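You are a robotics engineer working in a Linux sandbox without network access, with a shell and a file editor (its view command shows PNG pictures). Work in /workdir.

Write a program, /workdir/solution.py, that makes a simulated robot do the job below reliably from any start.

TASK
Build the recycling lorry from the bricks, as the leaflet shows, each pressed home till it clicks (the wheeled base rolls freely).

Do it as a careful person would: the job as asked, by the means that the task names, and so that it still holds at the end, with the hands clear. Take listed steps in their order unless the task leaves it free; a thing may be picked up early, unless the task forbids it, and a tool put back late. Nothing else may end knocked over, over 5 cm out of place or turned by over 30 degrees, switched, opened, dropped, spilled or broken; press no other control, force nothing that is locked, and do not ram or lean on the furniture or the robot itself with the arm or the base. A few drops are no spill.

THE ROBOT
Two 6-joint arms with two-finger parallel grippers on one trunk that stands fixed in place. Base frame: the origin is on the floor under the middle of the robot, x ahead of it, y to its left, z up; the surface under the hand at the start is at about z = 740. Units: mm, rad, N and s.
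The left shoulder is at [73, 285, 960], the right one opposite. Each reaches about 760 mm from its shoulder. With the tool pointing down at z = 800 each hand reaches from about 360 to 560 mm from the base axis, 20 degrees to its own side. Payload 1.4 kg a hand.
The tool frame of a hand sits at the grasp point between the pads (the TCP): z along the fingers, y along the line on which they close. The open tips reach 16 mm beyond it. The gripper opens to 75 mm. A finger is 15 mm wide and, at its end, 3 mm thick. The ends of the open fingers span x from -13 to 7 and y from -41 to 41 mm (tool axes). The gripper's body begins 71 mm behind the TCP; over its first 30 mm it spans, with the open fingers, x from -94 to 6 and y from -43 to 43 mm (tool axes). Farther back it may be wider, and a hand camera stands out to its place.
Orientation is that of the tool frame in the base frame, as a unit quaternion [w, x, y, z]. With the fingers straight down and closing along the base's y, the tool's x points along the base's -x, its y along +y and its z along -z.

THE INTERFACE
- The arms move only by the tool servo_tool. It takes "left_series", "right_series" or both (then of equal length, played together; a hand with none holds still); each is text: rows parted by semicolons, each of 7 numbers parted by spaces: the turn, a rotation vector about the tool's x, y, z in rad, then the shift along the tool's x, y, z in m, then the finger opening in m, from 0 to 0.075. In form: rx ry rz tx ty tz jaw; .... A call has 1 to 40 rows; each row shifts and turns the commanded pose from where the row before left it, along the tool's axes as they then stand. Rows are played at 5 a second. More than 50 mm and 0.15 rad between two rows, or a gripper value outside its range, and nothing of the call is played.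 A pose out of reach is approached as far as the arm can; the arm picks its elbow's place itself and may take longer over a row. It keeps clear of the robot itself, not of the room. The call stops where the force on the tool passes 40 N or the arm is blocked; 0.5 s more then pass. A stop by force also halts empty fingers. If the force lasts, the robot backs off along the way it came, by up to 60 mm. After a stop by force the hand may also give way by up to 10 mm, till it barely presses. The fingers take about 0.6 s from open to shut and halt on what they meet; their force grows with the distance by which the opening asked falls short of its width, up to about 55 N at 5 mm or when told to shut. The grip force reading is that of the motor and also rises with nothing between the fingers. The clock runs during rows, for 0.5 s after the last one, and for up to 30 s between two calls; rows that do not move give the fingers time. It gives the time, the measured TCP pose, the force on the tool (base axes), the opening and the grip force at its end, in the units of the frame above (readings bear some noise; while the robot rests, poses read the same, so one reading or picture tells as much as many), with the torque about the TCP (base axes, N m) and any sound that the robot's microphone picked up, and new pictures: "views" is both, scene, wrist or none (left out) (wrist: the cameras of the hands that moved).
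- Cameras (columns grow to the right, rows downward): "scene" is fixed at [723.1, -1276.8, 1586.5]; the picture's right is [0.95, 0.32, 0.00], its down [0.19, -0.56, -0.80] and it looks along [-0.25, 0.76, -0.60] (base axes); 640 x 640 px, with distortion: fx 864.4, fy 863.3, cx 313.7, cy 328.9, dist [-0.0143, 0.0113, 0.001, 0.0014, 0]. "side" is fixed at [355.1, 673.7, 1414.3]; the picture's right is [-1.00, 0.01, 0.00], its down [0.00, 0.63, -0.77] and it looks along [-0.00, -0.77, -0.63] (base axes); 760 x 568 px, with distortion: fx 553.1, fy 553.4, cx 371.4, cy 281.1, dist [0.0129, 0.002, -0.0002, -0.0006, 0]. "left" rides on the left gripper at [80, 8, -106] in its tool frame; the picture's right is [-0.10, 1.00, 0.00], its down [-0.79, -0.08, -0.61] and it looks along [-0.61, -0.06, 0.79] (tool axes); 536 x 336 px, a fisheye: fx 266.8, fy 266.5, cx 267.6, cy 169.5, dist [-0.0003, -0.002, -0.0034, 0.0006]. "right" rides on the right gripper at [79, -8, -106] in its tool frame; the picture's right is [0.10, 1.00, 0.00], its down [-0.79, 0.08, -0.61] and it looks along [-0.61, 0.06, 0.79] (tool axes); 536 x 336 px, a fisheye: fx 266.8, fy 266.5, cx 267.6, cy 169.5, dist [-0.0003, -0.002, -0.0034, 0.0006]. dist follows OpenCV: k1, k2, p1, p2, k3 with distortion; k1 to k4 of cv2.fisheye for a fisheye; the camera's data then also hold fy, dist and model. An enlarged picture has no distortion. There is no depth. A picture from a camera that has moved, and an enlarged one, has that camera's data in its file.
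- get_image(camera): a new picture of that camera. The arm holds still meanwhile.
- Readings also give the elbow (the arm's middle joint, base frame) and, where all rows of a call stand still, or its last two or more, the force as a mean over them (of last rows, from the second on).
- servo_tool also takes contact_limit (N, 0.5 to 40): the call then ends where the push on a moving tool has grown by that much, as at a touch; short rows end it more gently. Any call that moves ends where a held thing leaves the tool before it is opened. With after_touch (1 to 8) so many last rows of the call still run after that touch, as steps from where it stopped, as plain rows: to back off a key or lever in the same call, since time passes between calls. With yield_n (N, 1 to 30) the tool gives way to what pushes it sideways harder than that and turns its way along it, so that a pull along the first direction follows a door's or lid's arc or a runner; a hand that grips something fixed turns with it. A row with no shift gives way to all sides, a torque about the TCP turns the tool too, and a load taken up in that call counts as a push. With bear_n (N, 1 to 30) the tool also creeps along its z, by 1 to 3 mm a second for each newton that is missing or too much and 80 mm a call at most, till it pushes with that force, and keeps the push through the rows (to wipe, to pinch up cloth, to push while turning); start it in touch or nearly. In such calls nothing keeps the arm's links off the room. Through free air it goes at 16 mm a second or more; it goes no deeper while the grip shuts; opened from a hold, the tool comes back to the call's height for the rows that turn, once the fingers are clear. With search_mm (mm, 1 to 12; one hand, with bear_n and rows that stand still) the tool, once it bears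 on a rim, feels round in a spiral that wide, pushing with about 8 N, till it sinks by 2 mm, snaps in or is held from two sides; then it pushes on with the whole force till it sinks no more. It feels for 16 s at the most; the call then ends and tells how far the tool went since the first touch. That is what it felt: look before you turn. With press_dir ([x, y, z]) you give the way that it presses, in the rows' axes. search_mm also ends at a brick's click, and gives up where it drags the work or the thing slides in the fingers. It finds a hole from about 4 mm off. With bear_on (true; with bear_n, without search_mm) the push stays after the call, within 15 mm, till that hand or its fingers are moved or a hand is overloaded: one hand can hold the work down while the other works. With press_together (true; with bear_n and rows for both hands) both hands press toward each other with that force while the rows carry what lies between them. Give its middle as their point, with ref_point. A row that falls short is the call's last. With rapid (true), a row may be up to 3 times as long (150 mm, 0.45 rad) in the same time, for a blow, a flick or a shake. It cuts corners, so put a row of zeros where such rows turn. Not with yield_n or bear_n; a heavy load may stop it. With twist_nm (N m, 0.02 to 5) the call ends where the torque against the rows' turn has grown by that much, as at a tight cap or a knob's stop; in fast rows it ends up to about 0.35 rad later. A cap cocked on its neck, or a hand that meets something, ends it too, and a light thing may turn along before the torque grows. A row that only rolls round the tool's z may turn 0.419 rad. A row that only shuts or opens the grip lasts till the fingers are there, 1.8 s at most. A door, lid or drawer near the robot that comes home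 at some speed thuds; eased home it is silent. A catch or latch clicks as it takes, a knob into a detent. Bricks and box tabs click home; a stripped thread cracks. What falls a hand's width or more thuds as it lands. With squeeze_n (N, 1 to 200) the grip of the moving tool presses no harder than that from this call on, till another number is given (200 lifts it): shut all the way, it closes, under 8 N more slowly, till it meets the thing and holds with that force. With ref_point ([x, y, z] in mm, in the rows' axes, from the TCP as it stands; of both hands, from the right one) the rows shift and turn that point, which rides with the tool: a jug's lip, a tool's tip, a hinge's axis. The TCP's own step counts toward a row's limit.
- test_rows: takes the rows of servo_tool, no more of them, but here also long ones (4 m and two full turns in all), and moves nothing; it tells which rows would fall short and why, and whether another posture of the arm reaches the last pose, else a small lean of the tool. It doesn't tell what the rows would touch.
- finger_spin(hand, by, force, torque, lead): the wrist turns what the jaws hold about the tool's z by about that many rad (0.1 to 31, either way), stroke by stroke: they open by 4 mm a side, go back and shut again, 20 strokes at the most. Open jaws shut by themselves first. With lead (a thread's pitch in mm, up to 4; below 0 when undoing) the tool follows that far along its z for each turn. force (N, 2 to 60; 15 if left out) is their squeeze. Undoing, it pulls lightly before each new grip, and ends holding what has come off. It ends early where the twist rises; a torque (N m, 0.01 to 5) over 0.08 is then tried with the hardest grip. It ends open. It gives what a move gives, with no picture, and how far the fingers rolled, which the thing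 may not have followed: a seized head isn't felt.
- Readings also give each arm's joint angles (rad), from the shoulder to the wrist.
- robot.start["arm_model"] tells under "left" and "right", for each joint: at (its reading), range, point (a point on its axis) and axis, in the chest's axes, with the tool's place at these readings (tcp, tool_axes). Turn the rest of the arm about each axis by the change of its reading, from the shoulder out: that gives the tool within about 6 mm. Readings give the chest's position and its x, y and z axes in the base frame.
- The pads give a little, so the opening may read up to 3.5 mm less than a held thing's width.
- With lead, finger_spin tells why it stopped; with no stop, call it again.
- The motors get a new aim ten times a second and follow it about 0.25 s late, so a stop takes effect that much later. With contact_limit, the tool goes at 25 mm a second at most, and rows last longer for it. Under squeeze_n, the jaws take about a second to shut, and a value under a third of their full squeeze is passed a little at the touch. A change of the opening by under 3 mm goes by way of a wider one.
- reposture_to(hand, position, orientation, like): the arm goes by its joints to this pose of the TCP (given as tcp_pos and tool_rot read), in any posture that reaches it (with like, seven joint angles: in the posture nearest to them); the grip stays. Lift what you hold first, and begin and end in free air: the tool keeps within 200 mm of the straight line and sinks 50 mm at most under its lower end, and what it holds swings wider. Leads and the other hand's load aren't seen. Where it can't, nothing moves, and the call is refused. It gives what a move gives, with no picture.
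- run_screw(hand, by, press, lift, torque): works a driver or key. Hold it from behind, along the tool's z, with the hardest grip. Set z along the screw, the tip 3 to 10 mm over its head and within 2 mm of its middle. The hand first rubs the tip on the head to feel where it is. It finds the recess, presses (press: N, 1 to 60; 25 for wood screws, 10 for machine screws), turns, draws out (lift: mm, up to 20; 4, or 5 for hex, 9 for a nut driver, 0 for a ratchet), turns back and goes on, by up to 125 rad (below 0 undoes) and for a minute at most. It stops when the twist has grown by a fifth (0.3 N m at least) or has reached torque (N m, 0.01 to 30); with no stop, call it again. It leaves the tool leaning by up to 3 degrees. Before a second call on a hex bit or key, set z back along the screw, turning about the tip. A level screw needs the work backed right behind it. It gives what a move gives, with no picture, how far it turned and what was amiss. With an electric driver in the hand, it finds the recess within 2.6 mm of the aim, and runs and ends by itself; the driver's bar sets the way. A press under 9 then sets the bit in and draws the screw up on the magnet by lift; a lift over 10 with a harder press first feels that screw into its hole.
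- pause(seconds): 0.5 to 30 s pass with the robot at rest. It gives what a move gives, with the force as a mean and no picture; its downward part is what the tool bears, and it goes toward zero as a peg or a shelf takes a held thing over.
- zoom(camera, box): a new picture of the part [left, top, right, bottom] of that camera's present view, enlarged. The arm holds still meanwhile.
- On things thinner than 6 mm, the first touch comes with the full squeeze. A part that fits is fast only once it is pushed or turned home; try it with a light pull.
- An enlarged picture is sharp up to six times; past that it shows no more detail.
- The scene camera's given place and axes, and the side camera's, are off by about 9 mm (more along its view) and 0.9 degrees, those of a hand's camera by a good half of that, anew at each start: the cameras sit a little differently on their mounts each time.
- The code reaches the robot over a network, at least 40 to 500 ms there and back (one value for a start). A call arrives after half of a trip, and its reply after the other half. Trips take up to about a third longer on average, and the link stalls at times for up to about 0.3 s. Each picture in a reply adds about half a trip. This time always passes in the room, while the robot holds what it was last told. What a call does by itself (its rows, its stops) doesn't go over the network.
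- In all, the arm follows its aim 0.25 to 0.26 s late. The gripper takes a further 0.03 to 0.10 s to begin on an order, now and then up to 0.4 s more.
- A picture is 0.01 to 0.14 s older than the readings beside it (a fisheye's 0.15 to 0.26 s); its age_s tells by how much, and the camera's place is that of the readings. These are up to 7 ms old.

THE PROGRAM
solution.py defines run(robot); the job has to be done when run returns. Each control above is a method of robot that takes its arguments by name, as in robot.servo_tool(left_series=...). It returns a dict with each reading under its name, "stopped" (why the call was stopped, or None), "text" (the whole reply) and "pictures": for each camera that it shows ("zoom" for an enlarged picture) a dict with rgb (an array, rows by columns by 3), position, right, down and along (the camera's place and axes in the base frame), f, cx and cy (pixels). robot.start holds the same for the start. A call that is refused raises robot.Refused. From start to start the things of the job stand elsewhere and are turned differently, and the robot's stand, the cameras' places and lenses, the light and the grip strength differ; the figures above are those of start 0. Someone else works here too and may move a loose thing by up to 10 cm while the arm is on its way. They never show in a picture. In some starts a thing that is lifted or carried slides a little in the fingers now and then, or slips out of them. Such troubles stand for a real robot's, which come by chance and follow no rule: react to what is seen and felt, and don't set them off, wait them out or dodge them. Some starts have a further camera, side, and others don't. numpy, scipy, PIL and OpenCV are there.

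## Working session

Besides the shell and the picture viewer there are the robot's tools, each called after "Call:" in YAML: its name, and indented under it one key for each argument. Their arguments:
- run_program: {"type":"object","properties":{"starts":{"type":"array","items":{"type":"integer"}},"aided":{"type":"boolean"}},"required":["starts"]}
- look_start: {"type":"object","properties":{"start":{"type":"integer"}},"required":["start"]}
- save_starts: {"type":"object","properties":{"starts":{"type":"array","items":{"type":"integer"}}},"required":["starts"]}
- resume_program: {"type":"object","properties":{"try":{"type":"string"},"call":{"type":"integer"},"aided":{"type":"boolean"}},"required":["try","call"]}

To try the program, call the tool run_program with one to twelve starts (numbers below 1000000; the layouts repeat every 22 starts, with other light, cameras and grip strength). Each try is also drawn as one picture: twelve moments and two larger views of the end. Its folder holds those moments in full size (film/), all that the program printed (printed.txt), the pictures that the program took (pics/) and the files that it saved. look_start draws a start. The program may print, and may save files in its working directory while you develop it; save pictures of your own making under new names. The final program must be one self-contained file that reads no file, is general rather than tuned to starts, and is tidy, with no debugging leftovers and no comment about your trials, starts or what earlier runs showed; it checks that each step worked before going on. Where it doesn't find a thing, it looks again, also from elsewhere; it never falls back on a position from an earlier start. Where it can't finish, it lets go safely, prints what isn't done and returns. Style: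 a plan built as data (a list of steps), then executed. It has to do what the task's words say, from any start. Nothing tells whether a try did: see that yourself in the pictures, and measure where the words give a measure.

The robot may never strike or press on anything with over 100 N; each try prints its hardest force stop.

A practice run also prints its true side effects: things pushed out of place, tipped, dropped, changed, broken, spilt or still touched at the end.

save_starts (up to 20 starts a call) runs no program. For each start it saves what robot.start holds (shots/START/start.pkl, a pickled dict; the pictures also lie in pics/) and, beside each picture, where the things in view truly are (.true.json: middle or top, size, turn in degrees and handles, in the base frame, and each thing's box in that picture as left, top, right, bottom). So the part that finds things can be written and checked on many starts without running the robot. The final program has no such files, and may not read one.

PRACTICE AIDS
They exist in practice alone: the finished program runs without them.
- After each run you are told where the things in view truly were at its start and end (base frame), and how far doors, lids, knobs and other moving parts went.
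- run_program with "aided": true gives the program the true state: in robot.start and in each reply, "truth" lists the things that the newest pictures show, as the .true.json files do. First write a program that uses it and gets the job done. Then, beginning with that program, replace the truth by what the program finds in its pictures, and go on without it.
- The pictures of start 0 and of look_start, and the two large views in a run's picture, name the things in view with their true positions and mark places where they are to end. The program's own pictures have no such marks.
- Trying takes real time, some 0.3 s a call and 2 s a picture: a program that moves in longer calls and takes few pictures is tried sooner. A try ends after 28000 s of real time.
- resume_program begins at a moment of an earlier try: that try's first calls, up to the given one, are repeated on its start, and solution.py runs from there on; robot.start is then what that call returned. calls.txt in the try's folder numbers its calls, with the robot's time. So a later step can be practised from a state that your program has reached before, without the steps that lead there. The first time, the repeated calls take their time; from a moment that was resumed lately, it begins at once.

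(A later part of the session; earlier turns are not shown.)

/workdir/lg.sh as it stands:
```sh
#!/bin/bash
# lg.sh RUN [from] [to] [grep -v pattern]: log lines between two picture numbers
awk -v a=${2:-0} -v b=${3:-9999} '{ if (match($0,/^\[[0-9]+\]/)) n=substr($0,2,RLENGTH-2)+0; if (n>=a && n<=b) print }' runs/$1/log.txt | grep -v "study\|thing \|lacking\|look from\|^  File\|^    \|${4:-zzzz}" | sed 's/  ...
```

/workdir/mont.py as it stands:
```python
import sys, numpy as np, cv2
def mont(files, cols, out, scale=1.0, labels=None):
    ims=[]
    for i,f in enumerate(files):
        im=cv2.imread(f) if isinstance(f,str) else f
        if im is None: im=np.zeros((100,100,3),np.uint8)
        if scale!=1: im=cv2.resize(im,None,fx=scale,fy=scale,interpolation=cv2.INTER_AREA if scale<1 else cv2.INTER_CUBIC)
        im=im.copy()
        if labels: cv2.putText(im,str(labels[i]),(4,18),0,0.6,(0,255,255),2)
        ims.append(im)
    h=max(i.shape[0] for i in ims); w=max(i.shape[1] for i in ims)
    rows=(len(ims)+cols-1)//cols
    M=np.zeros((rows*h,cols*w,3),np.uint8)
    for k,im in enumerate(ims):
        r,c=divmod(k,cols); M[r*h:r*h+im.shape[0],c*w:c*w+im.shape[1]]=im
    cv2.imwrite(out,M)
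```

Call:
run_program:
  starts: [110,111,113,116,119,120,123,124,128,131]

```text
start 110: the program ran to its end; ended at 1840 s after 1544 calls; force stops 1, the hardest at 40 N; side effects: none; picture: runs/025_start110/film.png
truly, at the start (base frame, mm): dark grey wheeled base middle [448.0, -276.0, 767.0], turned -108.0 degrees; blue two-by-three brick middle [333.0, 296.0, 752.0], turned 35.0 degrees; yellow two-by-three brick middle [294.0, -305.0, 761.0], turned -124.0 degrees; red two-by-three brick middle [349.0, -89.0, 761.0], turned 79.0 degrees; green two-by-three brick middle [356.0, 92.0, 761.0], turned -116.0 degrees; black two-by-three brick middle [289.0, 175.0, 761.0], turned 54.0 degrees; white two-by-three brick middle [508.0, -99.0, 761.0], turned 15.0 degrees; blue two-by-three brick middle [513.0, 25.0, 761.0], turned 54.0 degrees; yellow two-by-three brick middle [297.0, 21.0, 761.0], turned -91.0 degrees; red two-by-three brick middle [406.0, 23.0, 761.0], turned 96.0 degrees; green two-by-three brick middle [465.0, 102.0, 761.0], turned -166.0 degrees; orange two-by-three sloped brick middle [293.0, -656.0, 752.0], turned 120.0 degrees; light blue two-by-three brick middle [250.0, -151.0, 760.0], turned -80.0 degrees; grey two-by-three building tile middle [383.0, -663.0, 743.0], turned -58.0 degrees; grey two-by-three building tile middle [406.0, -485.0, 752.0], turned 87.0 degrees; grey two-by-three building tile middle [220.0, -564.0, 748.0], turned 108.0 degrees
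truly, at the end (base frame, mm): dark grey wheeled base middle [442.0, -296.0, 767.0], turned -89.0 degrees; blue two-by-three brick middle [443.0, -344.0, 812.0], turned -179.0 degrees; yellow two-by-three brick middle [443.0, -312.0, 793.0], turned 1.0 degrees; red two-by-three brick middle [442.0, -280.0, 793.0], turned -179.0 degrees; green two-by-three brick middle [441.0, -248.0, 793.0], turned -179.0 degrees; black two-by-three brick middle [444.0, -376.0, 793.0], turned -179.0 degrees; white two-by-three brick middle [441.0, -216.0, 793.0], turned -179.0 degrees; blue two-by-three brick middle [443.0, -344.0, 793.0], turned 1.0 degrees; yellow two-by-three brick middle [443.0, -312.0, 812.0], turned 1.0 degrees; red two-by-three brick middle [442.0, -280.0, 812.0], turned -179.0 degrees; green two-by-three brick middle [441.0, -248.0, 812.0], turned -179.0 degrees; orange two-by-three sloped brick middle [444.0, -376.0, 812.0], turned -89.0 degrees; light blue two-by-three brick middle [441.0, -216.0, 812.0], turned -179.0 degrees; grey two-by-three building tile middle [383.0, -663.0, 743.0], turned -58.0 degrees; grey two-by-three building tile middle [442.0, -248.0, 823.0], turned -179.0 degrees; grey two-by-three building tile middle [220.0, -564.0, 748.0], turned 108.0 degrees
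Stopped: the grey tile is nowhere to be seen.
Not done: fit grey tile, fit grey tile, fit grey tile, fit white plate, fit orange bar, inspect

start 111: the program ran to its end; ended at 1835 s after 899 calls; force stops 0; side effects: none; picture: runs/025_start111/film.png
truly, at the start (base frame, mm): dark grey wheeled base middle [389.0, -265.0, 763.0], turned -100.0 degrees; blue two-by-three brick middle [590.0, 25.0, 761.0], turned 77.0 degrees; yellow two-by-three brick middle [631.0, -379.0, 761.0], turned -52.0 degrees; red two-by-three brick middle [598.0, -479.0, 761.0], turned -99.0 degrees; green two-by-three brick middle [615.0, 136.0, 761.0], turned 9.0 degrees; black two-by-three brick middle [495.0, 253.0, 752.0], turned 101.0 degrees; white two-by-three brick middle [671.0, -41.0, 761.0], turned -126.0 degrees; blue two-by-three brick middle [377.0, 263.0, 752.0], turned -157.0 degrees; yellow two-by-three brick middle [492.0, 95.0, 761.0], turned -12.0 degrees; red two-by-three brick middle [544.0, -154.0, 761.0], turned 137.0 degrees; green two-by-three brick middle [375.0, -80.0, 758.0], turned -20.0 degrees; orange two-by-three sloped brick middle [465.0, -613.0, 757.0], turned 24.0 degrees; light blue two-by-three brick middle [522.0, 170.0, 761.0], turned -144.0 degrees; grey two-by-three building tile middle [404.0, -585.0, 752.0], turned 2.0 degrees; grey two-by-three building tile middle [603.0, -609.0, 749.0], turned -38.0 degrees; grey two-by-three building tile middle [449.0, -535.0, 752.0], turned 4.0 degrees
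truly, at the end (base frame, mm): dark grey wheeled base middle [481.0, -273.0, 767.0], turned -82.0 degrees; blue two-by-three brick middle [487.0, -321.0, 793.0], turned 8.0 degrees; yellow two-by-three brick middle [483.0, -289.0, 793.0], turned 8.0 degrees; red two-by-three brick middle [478.0, -257.0, 812.0], turned 8.0 degrees; green two-by-three brick middle [474.0, -226.0, 812.0], turned 8.0 degrees; black two-by-three brick middle [492.0, -352.0, 793.0], turned 8.0 degrees; white two-by-three brick middle [469.0, -194.0, 793.0], turned -172.0 degrees; blue two-by-three brick middle [487.0, -320.0, 812.0], turned -172.0 degrees; yellow two-by-three brick middle [483.0, -289.0, 812.0], turned -172.0 degrees; red two-by-three brick middle [478.0, -257.0, 793.0], turned -172.0 degrees; green two-by-three brick middle [474.0, -226.0, 793.0], turned 8.0 degrees; orange two-by-three sloped brick middle [492.0, -352.0, 812.0], turned -82.0 degrees; light blue two-by-three brick middle [469.0, -194.0, 812.0], turned -172.0 degrees; grey two-by-three building tile middle [483.0, -289.0, 823.0], turned -172.0 degrees; grey two-by-three building tile middle [487.0, -320.0, 823.0], turned -172.0 degrees; grey two-by-three building tile middle [478.0, -257.0, 823.0], turned -172.0 degrees
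The lorry is built.

start 113: the program ran to its end; ended at 2147 s after 943 calls; force stops 1, the hardest at 40 N; side effects: none; picture: runs/025_start113/film.png
truly, at the start (base frame, mm): dark grey wheeled base middle [545.0, -173.0, 767.0], turned 1.0 degrees; blue two-by-three brick middle [406.0, 72.0, 760.0], turned 112.0 degrees; yellow two-by-three brick middle [590.0, -570.0, 761.0], turned 104.0 degrees; red two-by-three brick middle [511.0, -36.0, 761.0], turned 83.0 degrees; green two-by-three brick middle [581.0, 56.0, 761.0], turned -168.0 degrees; black two-by-three brick middle [642.0, 117.0, 761.0], turned 100.0 degrees; white two-by-three brick middle [663.0, -4.0, 761.0], turned 3.0 degrees; blue two-by-three brick middle [546.0, 252.0, 752.0], turned -56.0 degrees; yellow two-by-three brick middle [392.0, 223.0, 752.0], turned 174.0 degrees; red two-by-three brick middle [499.0, 98.0, 761.0], turned 162.0 degrees; green two-by-three brick middle [439.0, -261.0, 761.0], turned -22.0 degrees; orange two-by-three sloped brick middle [554.0, -429.0, 761.0], turned 48.0 degrees; light blue two-by-three brick middle [404.0, -146.0, 760.0], turned -119.0 degrees; grey two-by-three building tile middle [486.0, -533.0, 752.0], turned -134.0 degrees; grey two-by-three building tile middle [641.0, -440.0, 752.0], turned -5.0 degrees; grey two-by-three building tile middle [628.0, -365.0, 752.0], turned -111.0 degrees
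truly, at the end (base frame, mm): dark grey wheeled base middle [501.0, -174.0, 767.0], turned 107.0 degrees; blue two-by-three brick middle [514.0, -220.0, 793.0], turned -163.0 degrees; yellow two-by-three brick middle [505.0, -190.0, 793.0], turned -163.0 degrees; red two-by-three brick middle [496.0, -159.0, 793.0], turned -163.0 degrees; green two-by-three brick middle [487.0, -128.0, 812.0], turned -163.0 degrees; black two-by-three brick middle [523.0, -251.0, 793.0], turned -163.0 degrees; white two-by-three brick middle [478.0, -98.0, 793.0], turned -163.0 degrees; blue two-by-three brick middle [514.0, -220.0, 812.0], turned -163.0 degrees; yellow two-by-three brick middle [505.0, -190.0, 812.0], turned 16.0 degrees; red two-by-three brick middle [496.0, -159.0, 812.0], turned 17.0 degrees; green two-by-three brick middle [487.0, -128.0, 793.0], turned -163.0 degrees; orange two-by-three sloped brick middle [523.0, -251.0, 812.0], turned -73.0 degrees; light blue two-by-three brick middle [478.0, -98.0, 812.0], turned -163.0 degrees; grey two-by-three building tile middle [505.0, -190.0, 823.0], turned 16.0 degrees; grey two-by-three building tile middle [496.0, -159.0, 823.0], turned -163.0 degrees; grey two-by-three building tile middle [487.0, -128.0, 823.0], turned -163.0 degrees
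The lorry is built.

start 116: the program ran to its end; ended at 1562 s after 830 calls; force stops 2, the hardest at 40 N; side effects: none; picture: runs/025_start116/film.png
truly, at the start (base frame, mm): dark grey wheeled base middle [559.0, -264.0, 767.0], turned 95.0 degrees; blue two-by-three brick middle [366.0, -287.0, 761.0], turned -42.0 degrees; yellow two-by-three brick middle [313.0, -400.0, 755.0], turned -105.0 degrees; red two-by-three brick middle [532.0, -582.0, 761.0], turned -177.0 degrees; green two-by-three brick middle [319.0, -65.0, 757.0], turned 147.0 degrees; black two-by-three brick middle [536.0, 190.0, 761.0], turned -79.0 degrees; white two-by-three brick middle [603.0, -99.0, 761.0], turned 91.0 degrees; blue two-by-three brick middle [489.0, 257.0, 752.0], turned -176.0 degrees; yellow two-by-three brick middle [339.0, -210.0, 760.0], turned 159.0 degrees; red two-by-three brick middle [455.0, -238.0, 761.0], turned -174.0 degrees; green two-by-three brick middle [581.0, -32.0, 761.0], turned -42.0 degrees; orange two-by-three sloped brick middle [463.0, -480.0, 761.0], turned 32.0 degrees; light blue two-by-three brick middle [406.0, 135.0, 761.0], turned -154.0 degrees; grey two-by-three building tile middle [438.0, -684.0, 743.0], turned -88.0 degrees; grey two-by-three building tile middle [541.0, -448.0, 752.0], turned 169.0 degrees; grey two-by-three building tile middle [543.0, -525.0, 752.0], turned -24.0 degrees
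truly, at the end (base frame, mm): dark grey wheeled base middle [436.0, -246.0, 767.0], turned 99.0 degrees; blue two-by-three brick middle [444.0, -294.0, 793.0], turned 9.0 degrees; yellow two-by-three brick middle [438.0, -262.0, 812.0], turned 9.0 degrees; red two-by-three brick middle [433.0, -231.0, 812.0], turned -171.0 degrees; green two-by-three brick middle [428.0, -199.0, 793.0], turned -171.0 degrees; black two-by-three brick middle [449.0, -325.0, 793.0], turned -171.0 degrees; white two-by-three brick middle [423.0, -167.0, 793.0], turned -171.0 degrees; blue two-by-three brick middle [444.0, -294.0, 812.0], turned -171.0 degrees; yellow two-by-three brick middle [438.0, -262.0, 793.0], turned -171.0 degrees; red two-by-three brick middle [433.0, -231.0, 793.0], turned -171.0 degrees; green two-by-three brick middle [428.0, -199.0, 812.0], turned 9.0 degrees; orange two-by-three sloped brick middle [449.0, -325.0, 812.0], turned -81.0 degrees; light blue two-by-three brick middle [423.0, -167.0, 812.0], turned 9.0 degrees; grey two-by-three building tile middle [444.0, -294.0, 823.0], turned 9.0 degrees; grey two-by-three building tile middle [428.0, -199.0, 823.0], turned -171.0 degrees; grey two-by-three building tile middle [439.0, -262.0, 823.0], turned -171.0 degrees
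The lorry is built.

start 119: the program ran to its end; ended at 1977 s after 1057 calls; force stops 1, the hardest at 40 N; side effects: none; picture: runs/025_start119/film.png
truly, at the start (base frame, mm): dark grey wheeled base middle [585.0, -222.0, 767.0], turned -89.0 degrees; blue two-by-three brick middle [403.0, -19.0, 760.0], turned -43.0 degrees; yellow two-by-three brick middle [429.0, -236.0, 761.0], turned -111.0 degrees; red two-by-three brick middle [425.0, -143.0, 761.0], turned -123.0 degrees; green two-by-three brick middle [616.0, 206.0, 759.0], turned 90.0 degrees; black two-by-three brick middle [435.0, -76.0, 761.0], turned -175.0 degrees; white two-by-three brick middle [383.0, 208.0, 756.0], turned 41.0 degrees; blue two-by-three brick middle [625.0, 41.0, 761.0], turned -132.0 degrees; yellow two-by-three brick middle [504.0, -247.0, 761.0], turned -167.0 degrees; red two-by-three brick middle [526.0, 255.0, 752.0], turned -153.0 degrees; green two-by-three brick middle [477.0, 86.0, 761.0], turned -163.0 degrees; orange two-by-three sloped brick middle [563.0, -455.0, 761.0], turned -79.0 degrees; light blue two-by-three brick middle [378.0, 54.0, 758.0], turned -119.0 degrees; grey two-by-three building tile middle [380.0, -446.0, 750.0], turned -55.0 degrees; grey two-by-three building tile middle [566.0, -534.0, 752.0], turned -139.0 degrees; grey two-by-three building tile middle [370.0, -521.0, 748.0], turned -23.0 degrees
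truly, at the end (base frame, mm): dark grey wheeled base middle [491.0, -324.0, 767.0], turned -87.0 degrees; blue two-by-three brick middle [494.0, -372.0, 793.0], turned 3.0 degrees; yellow two-by-three brick middle [492.0, -340.0, 793.0], turned 3.0 degrees; red two-by-three brick middle [491.0, -308.0, 793.0], turned 3.0 degrees; green two-by-three brick middle [489.0, -276.0, 812.0], turned -177.0 degrees; black two-by-three brick middle [495.0, -404.0, 793.0], turned -177.0 degrees; white two-by-three brick middle [487.0, -244.0, 793.0], turned 3.0 degrees; blue two-by-three brick middle [494.0, -372.0, 812.0], turned -177.0 degrees; yellow two-by-three brick middle [492.0, -340.0, 812.0], turned -177.0 degrees; red two-by-three brick middle [491.0, -308.0, 812.0], turned -177.0 degrees; green two-by-three brick middle [489.0, -276.0, 793.0], turned -177.0 degrees; orange two-by-three sloped brick middle [496.0, -406.0, 816.0], turned -87.0 degrees; light blue two-by-three brick middle [487.0, -244.0, 812.0], turned 3.0 degrees; grey two-by-three building tile middle [489.0, -276.0, 823.0], turned 3.0 degrees; grey two-by-three building tile middle [492.0, -340.0, 823.0], turned 3.0 degrees; grey two-by-three building tile middle [494.0, -372.0, 823.0], turned 3.0 degrees
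Stopped: 3 of the parts were not heard to click home.
Not done: inspect

start 120: the program ran to its end; ended at 1931 s after 1001 calls; force stops 1, the hardest at 40 N; side effects: none; picture: runs/025_start120/film.png
truly, at the start (base frame, mm): dark grey wheeled base middle [535.0, -222.0, 767.0], turned -89.0 degrees; blue two-by-three brick middle [553.0, 213.0, 757.0], turned 20.0 degrees; yellow two-by-three brick middle [314.0, -268.0, 756.0], turned -67.0 degrees; red two-by-three brick middle [326.0, -502.0, 758.0], turned 55.0 degrees; green two-by-three brick middle [336.0, 260.0, 752.0], turned 171.0 degrees; black two-by-three brick middle [434.0, -75.0, 761.0], turned 102.0 degrees; white two-by-three brick middle [318.0, -166.0, 757.0], turned 159.0 degrees; blue two-by-three brick middle [461.0, -164.0, 761.0], turned 102.0 degrees; yellow two-by-three brick middle [572.0, 30.0, 761.0], turned -37.0 degrees; red two-by-three brick middle [394.0, -170.0, 761.0], turned -52.0 degrees; green two-by-three brick middle [435.0, 68.0, 761.0], turned -36.0 degrees; orange two-by-three sloped brick middle [540.0, -458.0, 761.0], turned 134.0 degrees; light blue two-by-three brick middle [319.0, 50.0, 757.0], turned -31.0 degrees; grey two-by-three building tile middle [580.0, -384.0, 752.0], turned -172.0 degrees; grey two-by-three building tile middle [455.0, -378.0, 752.0], turned 143.0 degrees; grey two-by-three building tile middle [478.0, -456.0, 752.0], turned -98.0 degrees
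truly, at the end (base frame, mm): dark grey wheeled base middle [421.0, -260.0, 767.0], turned -79.0 degrees; blue two-by-three brick middle [431.0, -307.0, 812.0], turned 11.0 degrees; yellow two-by-three brick middle [425.0, -276.0, 793.0], turned 11.0 degrees; red two-by-three brick middle [418.0, -244.0, 793.0], turned -169.0 degrees; green two-by-three brick middle [412.0, -213.0, 812.0], turned -169.0 degrees; black two-by-three brick middle [437.0, -338.0, 793.0], turned -169.0 degrees; white two-by-three brick middle [406.0, -181.0, 793.0], turned 11.0 degrees; blue two-by-three brick middle [431.0, -307.0, 793.0], turned -169.0 degrees; yellow two-by-three brick middle [424.0, -276.0, 812.0], turned 11.0 degrees; red two-by-three brick middle [418.0, -244.0, 812.0], turned 11.0 degrees; green two-by-three brick middle [412.0, -213.0, 793.0], turned 11.0 degrees; orange two-by-three sloped brick middle [437.0, -338.0, 812.0], turned -79.0 degrees; light blue two-by-three brick middle [406.0, -181.0, 812.0], turned -169.0 degrees; grey two-by-three building tile middle [581.0, -384.0, 752.0], turned -172.0 degrees; grey two-by-three building tile middle [505.0, -399.0, 752.0], turned -122.0 degrees; grey two-by-three building tile middle [479.0, -456.0, 752.0], turned -98.0 degrees
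Stopped: the grey tile has slid too far in the fingers.
Not done: fit grey tile, fit grey tile, fit grey tile, fit grey tile, fit white plate, fit orange bar, inspect

start 123: the program ran to its end; ended at 343 s after 254 calls; force stops 0; side effects: none; picture: runs/025_start123/film.png
truly, at the start (base frame, mm): dark grey wheeled base middle [535.0, -122.0, 767.0], turned -89.0 degrees; blue two-by-three brick middle [522.0, 175.0, 761.0], turned -172.0 degrees; yellow two-by-three brick middle [445.0, -51.0, 761.0], turned -156.0 degrees; red two-by-three brick middle [311.0, 28.0, 756.0], turned 177.0 degrees; green two-by-three brick middle [316.0, 298.0, 756.0], turned 120.0 degrees; black two-by-three brick middle [588.0, 262.0, 761.0], turned -26.0 degrees; white two-by-three brick middle [546.0, 106.0, 761.0], turned 95.0 degrees; blue two-by-three brick middle [320.0, 177.0, 756.0], turned 88.0 degrees; yellow two-by-three brick middle [390.0, 127.0, 761.0], turned 71.0 degrees; red two-by-three brick middle [495.0, 343.0, 752.0], turned 29.0 degrees; green two-by-three brick middle [648.0, 15.0, 756.0], turned 90.0 degrees; orange two-by-three sloped brick middle [522.0, -285.0, 761.0], turned -178.0 degrees; light blue two-by-three brick middle [600.0, 85.0, 761.0], turned -109.0 degrees; grey two-by-three building tile middle [539.0, -483.0, 752.0], turned 36.0 degrees; grey two-by-three building tile middle [386.0, -228.0, 752.0], turned 97.0 degrees; grey two-by-three building tile middle [352.0, -53.0, 752.0], turned 22.0 degrees
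truly, at the end (base frame, mm): dark grey wheeled base middle [453.0, -182.0, 767.0], turned -66.0 degrees; blue two-by-three brick middle [522.0, 175.0, 761.0], turned -172.0 degrees; yellow two-by-three brick middle [437.0, -455.0, 761.0], turned 30.0 degrees; red two-by-three brick middle [311.0, 28.0, 756.0], turned 177.0 degrees; green two-by-three brick middle [316.0, 298.0, 756.0], turned 120.0 degrees; black two-by-three brick middle [588.0, 262.0, 761.0], turned -25.0 degrees; white two-by-three brick middle [546.0, 106.0, 761.0], turned 95.0 degrees; blue two-by-three brick middle [320.0, 177.0, 756.0], turned 88.0 degrees; yellow two-by-three brick middle [390.0, 127.0, 761.0], turned 71.0 degrees; red two-by-three brick middle [495.0, 343.0, 752.0], turned 29.0 degrees; green two-by-three brick middle [648.0, 15.0, 756.0], turned 90.0 degrees; orange two-by-three sloped brick middle [400.0, -383.0, 761.0], turned 120.0 degrees; light blue two-by-three brick middle [600.0, 85.0, 761.0], turned -109.0 degrees; grey two-by-three building tile middle [539.0, -483.0, 752.0], turned 36.0 degrees; grey two-by-three building tile middle [386.0, -228.0, 752.0], turned 97.0 degrees; grey two-by-three building tile middle [352.0, -53.0, 752.0], turned 22.0 degrees
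Stopped: no way was found.
Not done: fit green brick, fit red brick, fit yellow brick, fit blue brick, fit white brick, fit black brick, fit green brick, fit red brick, fit yellow brick, fit blue brick, fit light blue brick, fit orange slope, fit grey tile, fit grey tile, fit grey tile, fit grey tile, fit white plate, fit orange bar, inspect

start 124: the program ran to its end; ended at 1237 s after 696 calls; force stops 1, the hardest at 40 N; side effects: none; picture: runs/025_start124/film.png
truly, at the start (base frame, mm): dark grey wheeled base middle [435.0, -122.0, 767.0], turned -89.0 degrees; blue two-by-three brick middle [351.0, 150.0, 761.0], turned 128.0 degrees; yellow two-by-three brick middle [443.0, -329.0, 761.0], turned 22.0 degrees; red two-by-three brick middle [247.0, -97.0, 760.0], turned -50.0 degrees; green two-by-three brick middle [383.0, 280.0, 761.0], turned -168.0 degrees; black two-by-three brick middle [220.0, 289.0, 756.0], turned -109.0 degrees; white two-by-three brick middle [526.0, -26.0, 761.0], turned 12.0 degrees; blue two-by-three brick middle [513.0, 225.0, 761.0], turned -177.0 degrees; yellow two-by-three brick middle [488.0, 90.0, 761.0], turned -43.0 degrees; red two-by-three brick middle [269.0, 83.0, 761.0], turned -138.0 degrees; green two-by-three brick middle [220.0, 174.0, 757.0], turned -61.0 degrees; orange two-by-three sloped brick middle [292.0, -537.0, 752.0], turned -99.0 degrees; light blue two-by-three brick middle [285.0, 227.0, 761.0], turned -83.0 degrees; grey two-by-three building tile middle [360.0, -519.0, 743.0], turned -178.0 degrees; grey two-by-three building tile middle [243.0, -411.0, 751.0], turned -93.0 degrees; grey two-by-three building tile middle [250.0, -228.0, 752.0], turned -9.0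 degrees
truly, at the end (base frame, mm): dark grey wheeled base middle [390.0, -145.0, 767.0], turned -75.0 degrees; blue two-by-three brick middle [403.0, -192.0, 793.0], turned -165.0 degrees; yellow two-by-three brick middle [395.0, -161.0, 793.0], turned -165.0 degrees; red two-by-three brick middle [386.0, -130.0, 793.0], turned 15.0 degrees; green two-by-three brick middle [378.0, -99.0, 812.0], turned 15.0 degrees; black two-by-three brick middle [411.0, -223.0, 793.0], turned 15.0 degrees; white two-by-three brick middle [370.0, -68.0, 793.0], turned 15.0 degrees; blue two-by-three brick middle [403.0, -192.0, 812.0], turned -165.0 degrees; yellow two-by-three brick middle [395.0, -161.0, 812.0], turned 15.0 degrees; red two-by-three brick middle [386.0, -130.0, 812.0], turned -165.0 degrees; green two-by-three brick middle [378.0, -99.0, 793.0], turned 15.0 degrees; orange two-by-three sloped brick middle [411.0, -223.0, 812.0], turned -75.0 degrees; light blue two-by-three brick middle [370.0, -68.0, 812.0], turned 15.0 degrees; grey two-by-three building tile middle [360.0, -519.0, 743.0], turned -178.0 degrees; grey two-by-three building tile middle [243.0, -411.0, 751.0], turned -93.0 degrees; grey two-by-three building tile middle [250.0, -228.0, 752.0], turned -9.0 degrees
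Stopped: the fingers did not get down beside the part.
Not done: fit grey tile, fit grey tile, fit grey tile, fit grey tile, fit white plate, fit orange bar, inspect

start 128: the program ran to its end; ended at 1608 s after 896 calls; force stops 1, the hardest at 40 N; side effects: none; picture: runs/025_start128/film.png
truly, at the start (base frame, mm): dark grey wheeled base middle [585.0, -240.0, 767.0], turned -110.0 degrees; blue two-by-three brick middle [384.0, 347.0, 752.0], turned -19.0 degrees; yellow two-by-three brick middle [547.0, -71.0, 761.0], turned 32.0 degrees; red two-by-three brick middle [386.0, -165.0, 761.0], turned -2.0 degrees; green two-by-three brick middle [372.0, 52.0, 761.0], turned -125.0 degrees; black two-by-three brick middle [441.0, 12.0, 761.0], turned -81.0 degrees; white two-by-three brick middle [476.0, -86.0, 761.0], turned 99.0 degrees; blue two-by-three brick middle [607.0, 57.0, 761.0], turned -35.0 degrees; yellow two-by-three brick middle [350.0, 126.0, 760.0], turned -37.0 degrees; red two-by-three brick middle [370.0, -86.0, 761.0], turned -7.0 degrees; green two-by-three brick middle [509.0, 260.0, 761.0], turned -135.0 degrees; orange two-by-three sloped brick middle [346.0, -572.0, 752.0], turned -155.0 degrees; light blue two-by-three brick middle [580.0, 225.0, 761.0], turned -47.0 degrees; grey two-by-three building tile middle [507.0, -389.0, 752.0], turned -76.0 degrees; grey two-by-three building tile middle [452.0, -329.0, 752.0], turned 173.0 degrees; grey two-by-three building tile middle [323.0, -202.0, 748.0], turned 105.0 degrees
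truly, at the end (base frame, mm): dark grey wheeled base middle [509.0, -225.0, 767.0], turned 107.0 degrees; blue two-by-three brick middle [496.0, -179.0, 812.0], turned -163.0 degrees; yellow two-by-three brick middle [505.0, -210.0, 793.0], turned -163.0 degrees; red two-by-three brick middle [514.0, -240.0, 793.0], turned -163.0 degrees; green two-by-three brick middle [523.0, -271.0, 793.0], turned 17.0 degrees; black two-by-three brick middle [487.0, -148.0, 793.0], turned -163.0 degrees; white two-by-three brick middle [532.0, -302.0, 793.0], turned -163.0 degrees; blue two-by-three brick middle [496.0, -179.0, 793.0], turned -163.0 degrees; yellow two-by-three brick middle [505.0, -210.0, 812.0], turned -163.0 degrees; red two-by-three brick middle [514.0, -240.0, 812.0], turned -163.0 degrees; green two-by-three brick middle [523.0, -271.0, 812.0], turned 17.0 degrees; orange two-by-three sloped brick middle [486.0, -148.0, 812.0], turned 107.0 degrees; light blue two-by-three brick middle [532.0, -302.0, 812.0], turned -163.0 degrees; grey two-by-three building tile middle [514.0, -240.0, 823.0], turned -163.0 degrees; grey two-by-three building tile middle [523.0, -271.0, 823.0], turned 17.0 degrees; grey two-by-three building tile middle [505.0, -210.0, 823.0], turned 17.0 degrees
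Stopped: the fingers did not close on the part.
Not done: fit grey tile, fit white plate, fit orange bar, inspect

start 131: the program ran to its end; ended at 1093 s after 890 calls; force stops 0; side effects: none; picture: runs/025_start131/film.png
truly, at the start (base frame, mm): dark grey wheeled base middle [487.0, -296.0, 767.0], turned -106.0 degrees; blue two-by-three brick middle [457.0, 79.0, 761.0], turned 21.0 degrees; yellow two-by-three brick middle [407.0, -528.0, 761.0], turned -109.0 degrees; red two-by-three brick middle [257.0, -505.0, 760.0], turned 46.0 degrees; green two-by-three brick middle [370.0, 184.0, 761.0], turned -94.0 degrees; black two-by-three brick middle [420.0, -137.0, 761.0], turned -165.0 degrees; white two-by-three brick middle [522.0, 3.0, 761.0], turned 29.0 degrees; blue two-by-three brick middle [298.0, -173.0, 761.0], turned -15.0 degrees; yellow two-by-three brick middle [317.0, 299.0, 752.0], turned 133.0 degrees; red two-by-three brick middle [201.0, -211.0, 752.0], turned -89.0 degrees; green two-by-three brick middle [491.0, 171.0, 761.0], turned -161.0 degrees; orange two-by-three sloped brick middle [236.0, -359.0, 760.0], turned -160.0 degrees; light blue two-by-three brick middle [224.0, 121.0, 758.0], turned -164.0 degrees; grey two-by-three building tile middle [276.0, -588.0, 752.0], turned 153.0 degrees; grey two-by-three building tile middle [340.0, -601.0, 751.0], turned -92.0 degrees; grey two-by-three building tile middle [485.0, -475.0, 752.0], turned -74.0 degrees
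truly, at the end (base frame, mm): dark grey wheeled base middle [451.0, -323.0, 767.0], turned -97.0 degrees; blue two-by-three brick middle [457.0, 79.0, 761.0], turned 21.0 degrees; yellow two-by-three brick middle [449.0, -339.0, 793.0], turned -7.0 degrees; red two-by-three brick middle [453.0, -307.0, 793.0], turned 173.0 degrees; green two-by-three brick middle [457.0, -276.0, 812.0], turned -7.0 degrees; black two-by-three brick middle [441.0, -403.0, 793.0], turned -7.0 degrees; white two-by-three brick middle [461.0, -244.0, 793.0], turned 173.0 degrees; blue two-by-three brick middle [445.0, -371.0, 793.0], turned -7.0 degrees; yellow two-by-three brick middle [317.0, 299.0, 752.0], turned 133.0 degrees; red two-by-three brick middle [201.0, -211.0, 752.0], turned -89.0 degrees; green two-by-three brick middle [457.0, -276.0, 793.0], turned 173.0 degrees; orange two-by-three sloped brick middle [236.0, -359.0, 760.0], turned -160.0 degrees; light blue two-by-three brick middle [224.0, 121.0, 757.0], turned -164.0 degrees; grey two-by-three building tile middle [276.0, -588.0, 752.0], turned 153.0 degrees; grey two-by-three building tile middle [340.0, -602.0, 751.0], turned -91.0 degrees; grey two-by-three building tile middle [485.0, -475.0, 752.0], turned -74.0 degrees
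Stopped: the red brick is not where it was.
Not done: fit red brick, fit yellow brick, fit blue brick, fit light blue brick, fit orange slope, fit grey tile, fit grey tile, fit grey tile, fit grey tile, fit white plate, fit orange bar, inspect
```

```bash
cd /workdir; for s in 110 111 113 116 119 120 123 124 128 131; do echo "$s $(grep 'end cpu' runs/025_start$s/log.txt) :: $(grep TROUBLE runs/025_start$s/log.txt | sed 's/.*TROUBLE//' | cut -c1-50 | sort | uniq -c | sort -rn | sed 's/  */ /g' | tr '\n' ';')"; done; ls runs/025_start111/film; python3 - <<'E'
from mont import *
import glob,cv2,numpy as np
ims=[]
for s in (111,113,116):
    fs=sorted(glob.glob(f'runs/025_start{s}/dbg/*.jpg')); ims.append(fs[-1])
mont(ims,3,'v/a.png',0.7)
E
```

```text
110 [149] end cpu 643 wall 4305 rss 178 ::  3 the grey tile is nowhere to be seen; 1 the grey tile is not where it was; 1 the fingers did not get down beside the part; 1 the fingers did not close on the part;
111 [266] end cpu 136 wall 3686 rss 168 :: 
113 [262] end cpu 154 wall 3695 rss 166 ::  1 the grip has to be planned anew; 1 the green brick is not where it was;
116 [226] end cpu 141 wall 2765 rss 177 ::  2 the fingers did not get down beside the part; 1 the blue brick is not where it was;
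119 [303] end cpu 184 wall 4204 rss 170 ::  2 the grip has to be planned anew; 1 the fingers did not get down beside the part;
120 [275] end cpu 169 wall 4060 rss 177 ::  12 the grey tile has slid too far in the fingers; 4 the fingers did not get down beside the part;
123 [18] end cpu 67 wall 748 rss 176 :: 
124 [177] end cpu 130 wall 2316 rss 181 ::  1 the grey tile is not where it was; 1 the fingers did not get down beside the part;
128 [234] end cpu 198 wall 3263 rss 176 ::  11 the fingers did not get down beside the part; 1 the fingers did not close on the part; 1 the blue brick is not where it was;
131 [131] end cpu 342 wall 2484 rss 180 ::  16 the red brick is not where it was;
00_0s.png
01_44s.png
02_89s.png
03_160s.png
04_261s.png
05_418s.png
06_610s.png
07_760s.png
08_951s.png
09_1242s.png
10_1535s.png
11_1835s.png
```

View /workdir/runs/025_start111/film.png

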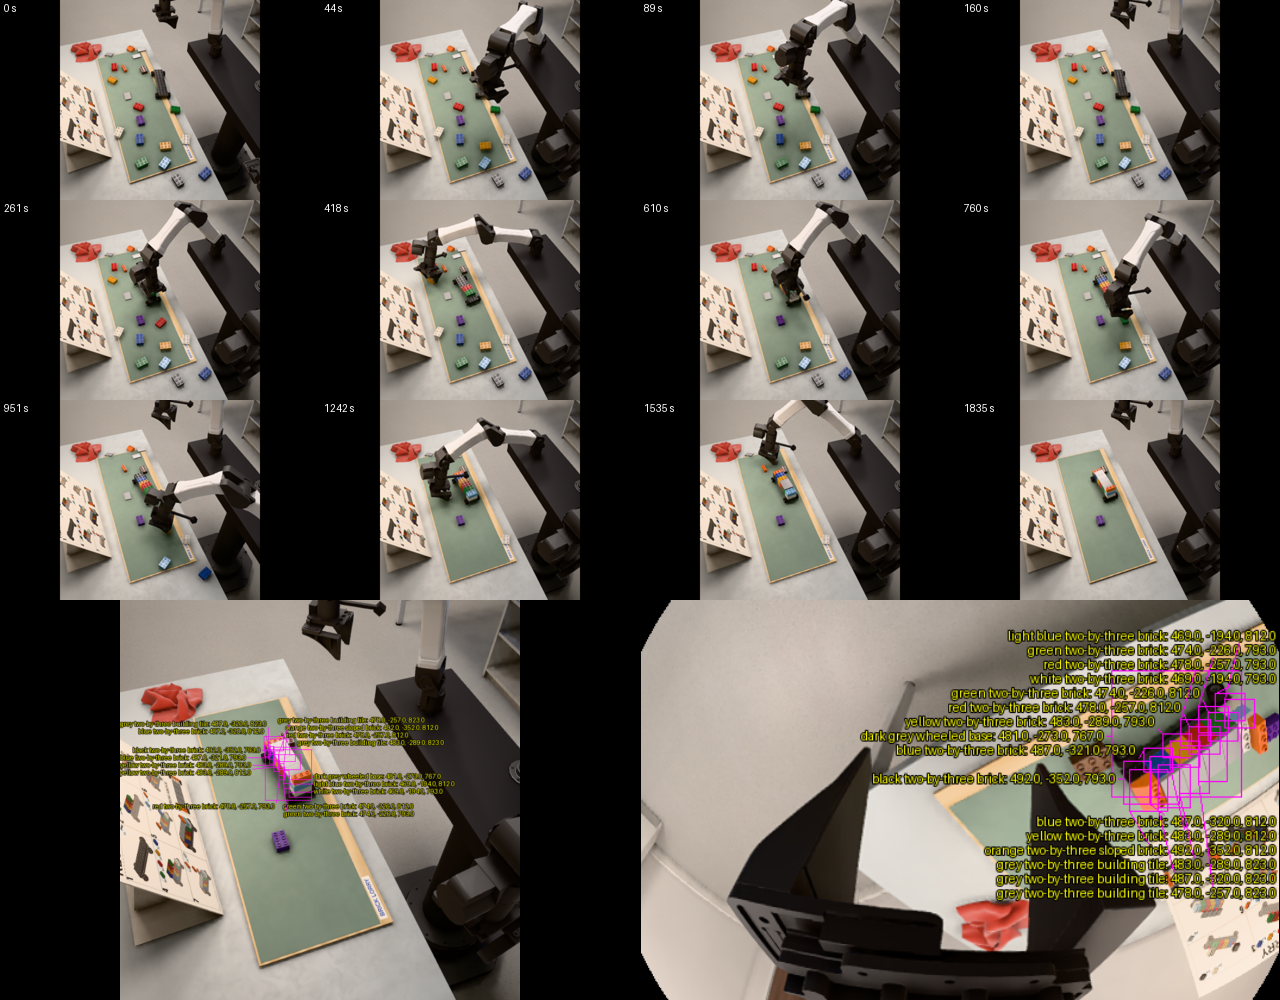

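```bash
cd /workdir; for s in 110 124; do grep 'thing grey\|thing white pl\|mat' runs/025_start$s/log.txt | tail -6 | sed 's/  */ /g' | cut -c1-150; done; n=$(grep '===== grey' runs/025_start110/log.txt | tail -1 | awk -F'[][]' '{print $2}'); W=150 ./lg.sh 025_start110 $n 999 'trim' | tail -42; echo;  n=$(grep '===== grey' runs/025_start124/log.txt | tail -1 | awk -F'[][]' '{print $2}'); W=150 ./lg.sh 025_start124 $n 999 'trim\|slots' | cut -c1-140 | head -60
```

```text
[0] lacking [] unseen 0.06 mat [ 384.02 -205.86 -0.02 133.08 395.4 749. ]
[0] thing white plate 3 474 [210.4 -33.2 746.2] yaw 26.5 up [-10.9 0. ] [inf]
[0] thing grey tile 4 306 [ 394.5 -492. 749.1] yaw -3.6 up [0. 0.] [inf]
[0] thing grey tile 3 219 [ 366.5 -667. 748.9] yaw 31.9 up [0. 0.] [inf]
[0] thing grey tile 3 195 [ 216.3 -330.7 744.3] yaw 4.0 up [-18.3 0.6] [inf]
[0] thing grey tile 2 125 [ 207.7 -568.9 748.2] yaw 18.1 up [-12.3 -0.7] [inf]
[0] lacking [] unseen 0.08 mat [397.46 -98.33 0.02 132.15 394.11 749. ]
[0] thing grey tile 5 361 [338.4 -11.2 749. ] yaw 126.9 up [0. 0.] [inf]
[0] thing white plate 2 303 [201.6 -11.3 748.4] yaw 168.3 up [0.1 0. ] [inf]
[0] thing grey tile 3 195 [ 249.9 -227.7 749. ] yaw 82.4 up [-0.1 0. ] [inf]
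[0] thing grey tile 2 151 [ 247.4 -411.1 749. ] yaw -1.8 up [-0. -0.] [inf]
[0] thing grey tile 1 63 [ 364.8 -510.2 749. ] yaw 94.0 up [0. 0.] [inf]
[145] sight 6 0.89 [0.2 0.44 0.27] [0.1 0.2 -0.1]
[145] DONE home True 13 off berth [-1.31 0.54 0.83] [0.3 0.1 0.4]
[145] ===== grey tile 16.0 70.4 [216.7 -330.5 743.5] yaw 4.0 up [-18.3 0.6] cpu 110 wall 2035
[145] direct inf
[145] shift with right 4.0 4.4 width 48.0 57.0 tool z [-0.41 0.16 -0.9]
[146] sight 14 0.93 [-1.88 1.86 4.43] [1.9 0.2 -0.9]
[147] sight 5 0.77 [-0.52 0.6 0.7] [-0.6 0.5 0.3]
[147] at grip [-0.8 -0.36 0.9] force [1. -0.4 0.2]
[147] robot: ['heard: thud']
[147] TROUBLE the fingers did not close on the part
[147] TROUBLE the grey tile is nowhere to be seen
[147] TROUBLE the grey tile is nowhere to be seen
[147] direct inf
[147] shift with right 0.9 1.5 width 48.0 64.0 tool z [-0.71 -0. 0.71]
[148] sight 14 0.43 [-2.94 -2.48 3.62] [0.7 -1.6 0.2]
[149] sight 30 0.0 [-3.3 -2.38 3.62] [0.9 -1.3 0.5]
[149] TROUBLE the grey tile is not where it was
[149] TROUBLE the grey tile is nowhere to be seen
[149] direct inf
[149] direct inf
[149] direct inf
[149] direct inf
[149] direct inf
[149] direct inf
[149] direct inf
[149] direct inf
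[149] direct inf
[149] direct inf
[149] direct inf
[149] end cpu 643 wall 4305 rss 178

[157] sight 6 0.84 [-7.8 -1.55 1.56] [-0.6 -0.2 0.6]
[157] DONE home True 12 off berth [40.4 0.25 2.02] [-0.1 0.1 0.8]
[157] ===== grey tile 48.0 70.4 [341.1 -9.3 749.] yaw 127.0 up [0. -0.] cpu 108 wall 2033
[157] direct inf
[157] unreached right 0.4 [341.6 -9.9 766.1] yaw -53.0 up [-7.2 9.5]
[157] shift with left 0.1 0.3 width 48.0 64.0 tool z [-0.41 -0. -0.91]
[158] sight 14 0.82 [-2.23 0.5 -0.27] [0.1 0.7 -0.2]
[159] sight 5 0.76 [1.93 -0.66 0.77] [-0.3 -0.3 0.5]
[159] at grip [5.19 -2.8 1.01] force [0.7 0. 3.2]
[160] sight 5 0.77 [-1.1 0.62 0.08] [0.2 0.3 -0.1]
[160] at grip [4.97 -2.47 1.18] force [0.7 -1. 2.3]
[161] sight 5 0.75 [-0.02 -0.25 -0.13] [-0.1 -0.1 0.]
[161] at grip [4.11 -1.3 1.18] force [0.1 0.3 1.6]
[162] sight 5 0.72 [0.31 -0.83 -0.09] [0.1 -0.1 0.1]
[162] at grip [4.19 -1.57 1.08] force [0.9 -1.7 1.8]
[163] held 0.71 [-0.12 -2.28 -0.09] [0.3 0.1 -0.4] opening 46.5
[163] put 0.0 [325.5 12. 749.] yaw 120.0 up [0. 0.]
[163] direct 0.0
[164] sight 14 0.86 [0.12 -0.44 -1.52] [0.4 0.1 0.7]
[165] sight 5 0.39 [-1.32 -0.38 0.58] [0.9 -4.9 0.6]
[166] sight 30 0.35 [16.31 -9.13 21.63] [-9.9 -10.9 -10.4]
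[166] TROUBLE the grey tile is not where it was
[166] direct inf
[166] shift with right 1.1 2.0 width 48.0 64.0 tool z [0.41 0. 0.91]
[167] sight 14 0.74 [-0.71 2.38 0.6] [-0.3 1.4 -0.4]
[168] sight 5 0.87 [1.83 -0.08 0.53] [0. 0.1 0.1]
[168] at grip [0.88 0.57 5.19] force [-1.2 -3.6 1.]
[169] sight 5 0.84 [0.1 0.25 0.18] [-0.1 0. -0.]
[169] at grip [1.09 0.33 5.11] force [1. 3.7 3.1]
[170] sight 5 0.83 [0.41 0.1 0.26] [0. -0.1 0.2]
[170] at grip [1.01 0.18 5.4] force [-1.7 -3.3 3.2]
[171] sight 5 0.84 [0.08 -0.48 -0.35] [0.3 0.3 0.]
[171] at grip [1.01 -0.27 5.35] force [0.8 1.9 2.1]
[171] TROUBLE the fingers did not get down beside the part
[171] direct inf
[171] shift with left 1.4 2.3 width 48.0 64.0 tool z [0.71 0. 0.71]
[172] sight 14 0.7 [-1.23 0.09 0.31] [0.5 -1.3 1.1]
[173] sight 5 0.54 [-0.99 -0.62 -1.11] [0.3 0.3 -1.5]
[173] at grip [6.14 -3.4 0.6] force [-1.3 1. 1.7]
[174] sight 5 0.64 [1.22 0.42 -0.28] [-0.5 0.2 1.6]
[174] at grip [3.61 -0.47 0.79] force [0.4 -0.1 -0.1]
[175] sight 5 0.61 [-2. 0.01 0.33] [0.5 -0.1 -1.8]
[175] at grip [3.36 -2.72 0.44] force [1. 0.8 2.5]
[176] sight 5 0.65 [1.99 0.48 0.27] [-0.5 0. 1.8]
[176] at grip [1.49 1.67 0.74] force [-0.9 1.8 1.4]
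[177] held 0.9 [-2.76 -2.07 -0.71] [0.6 -0.4 -2.7] opening 46.5
[177] put 0.6 [323.9 81.2 765.] yaw 60.0 up [28.6 49.6]
[177] direct inf
[177] direct inf
[177] direct inf
[177] direct inf
[177] direct inf
[177] direct inf
[177] direct inf
[177] direct inf
[177] direct inf
[177] direct inf
[177] direct inf
[177] direct inf
[177] end cpu 130 wall 2316 rss 181
```

```bash
cd /workdir; python3 - <<'E'
from mont import *
mont([f'runs/025_start110/dbg/{k:03d}.jpg' for k in (146,147,148)]+[f'runs/025_start124/dbg/{k:03d}.jpg' for k in (164,165,168)],3,'v/a.png',0.7)
E
```

```text
(no output)
```

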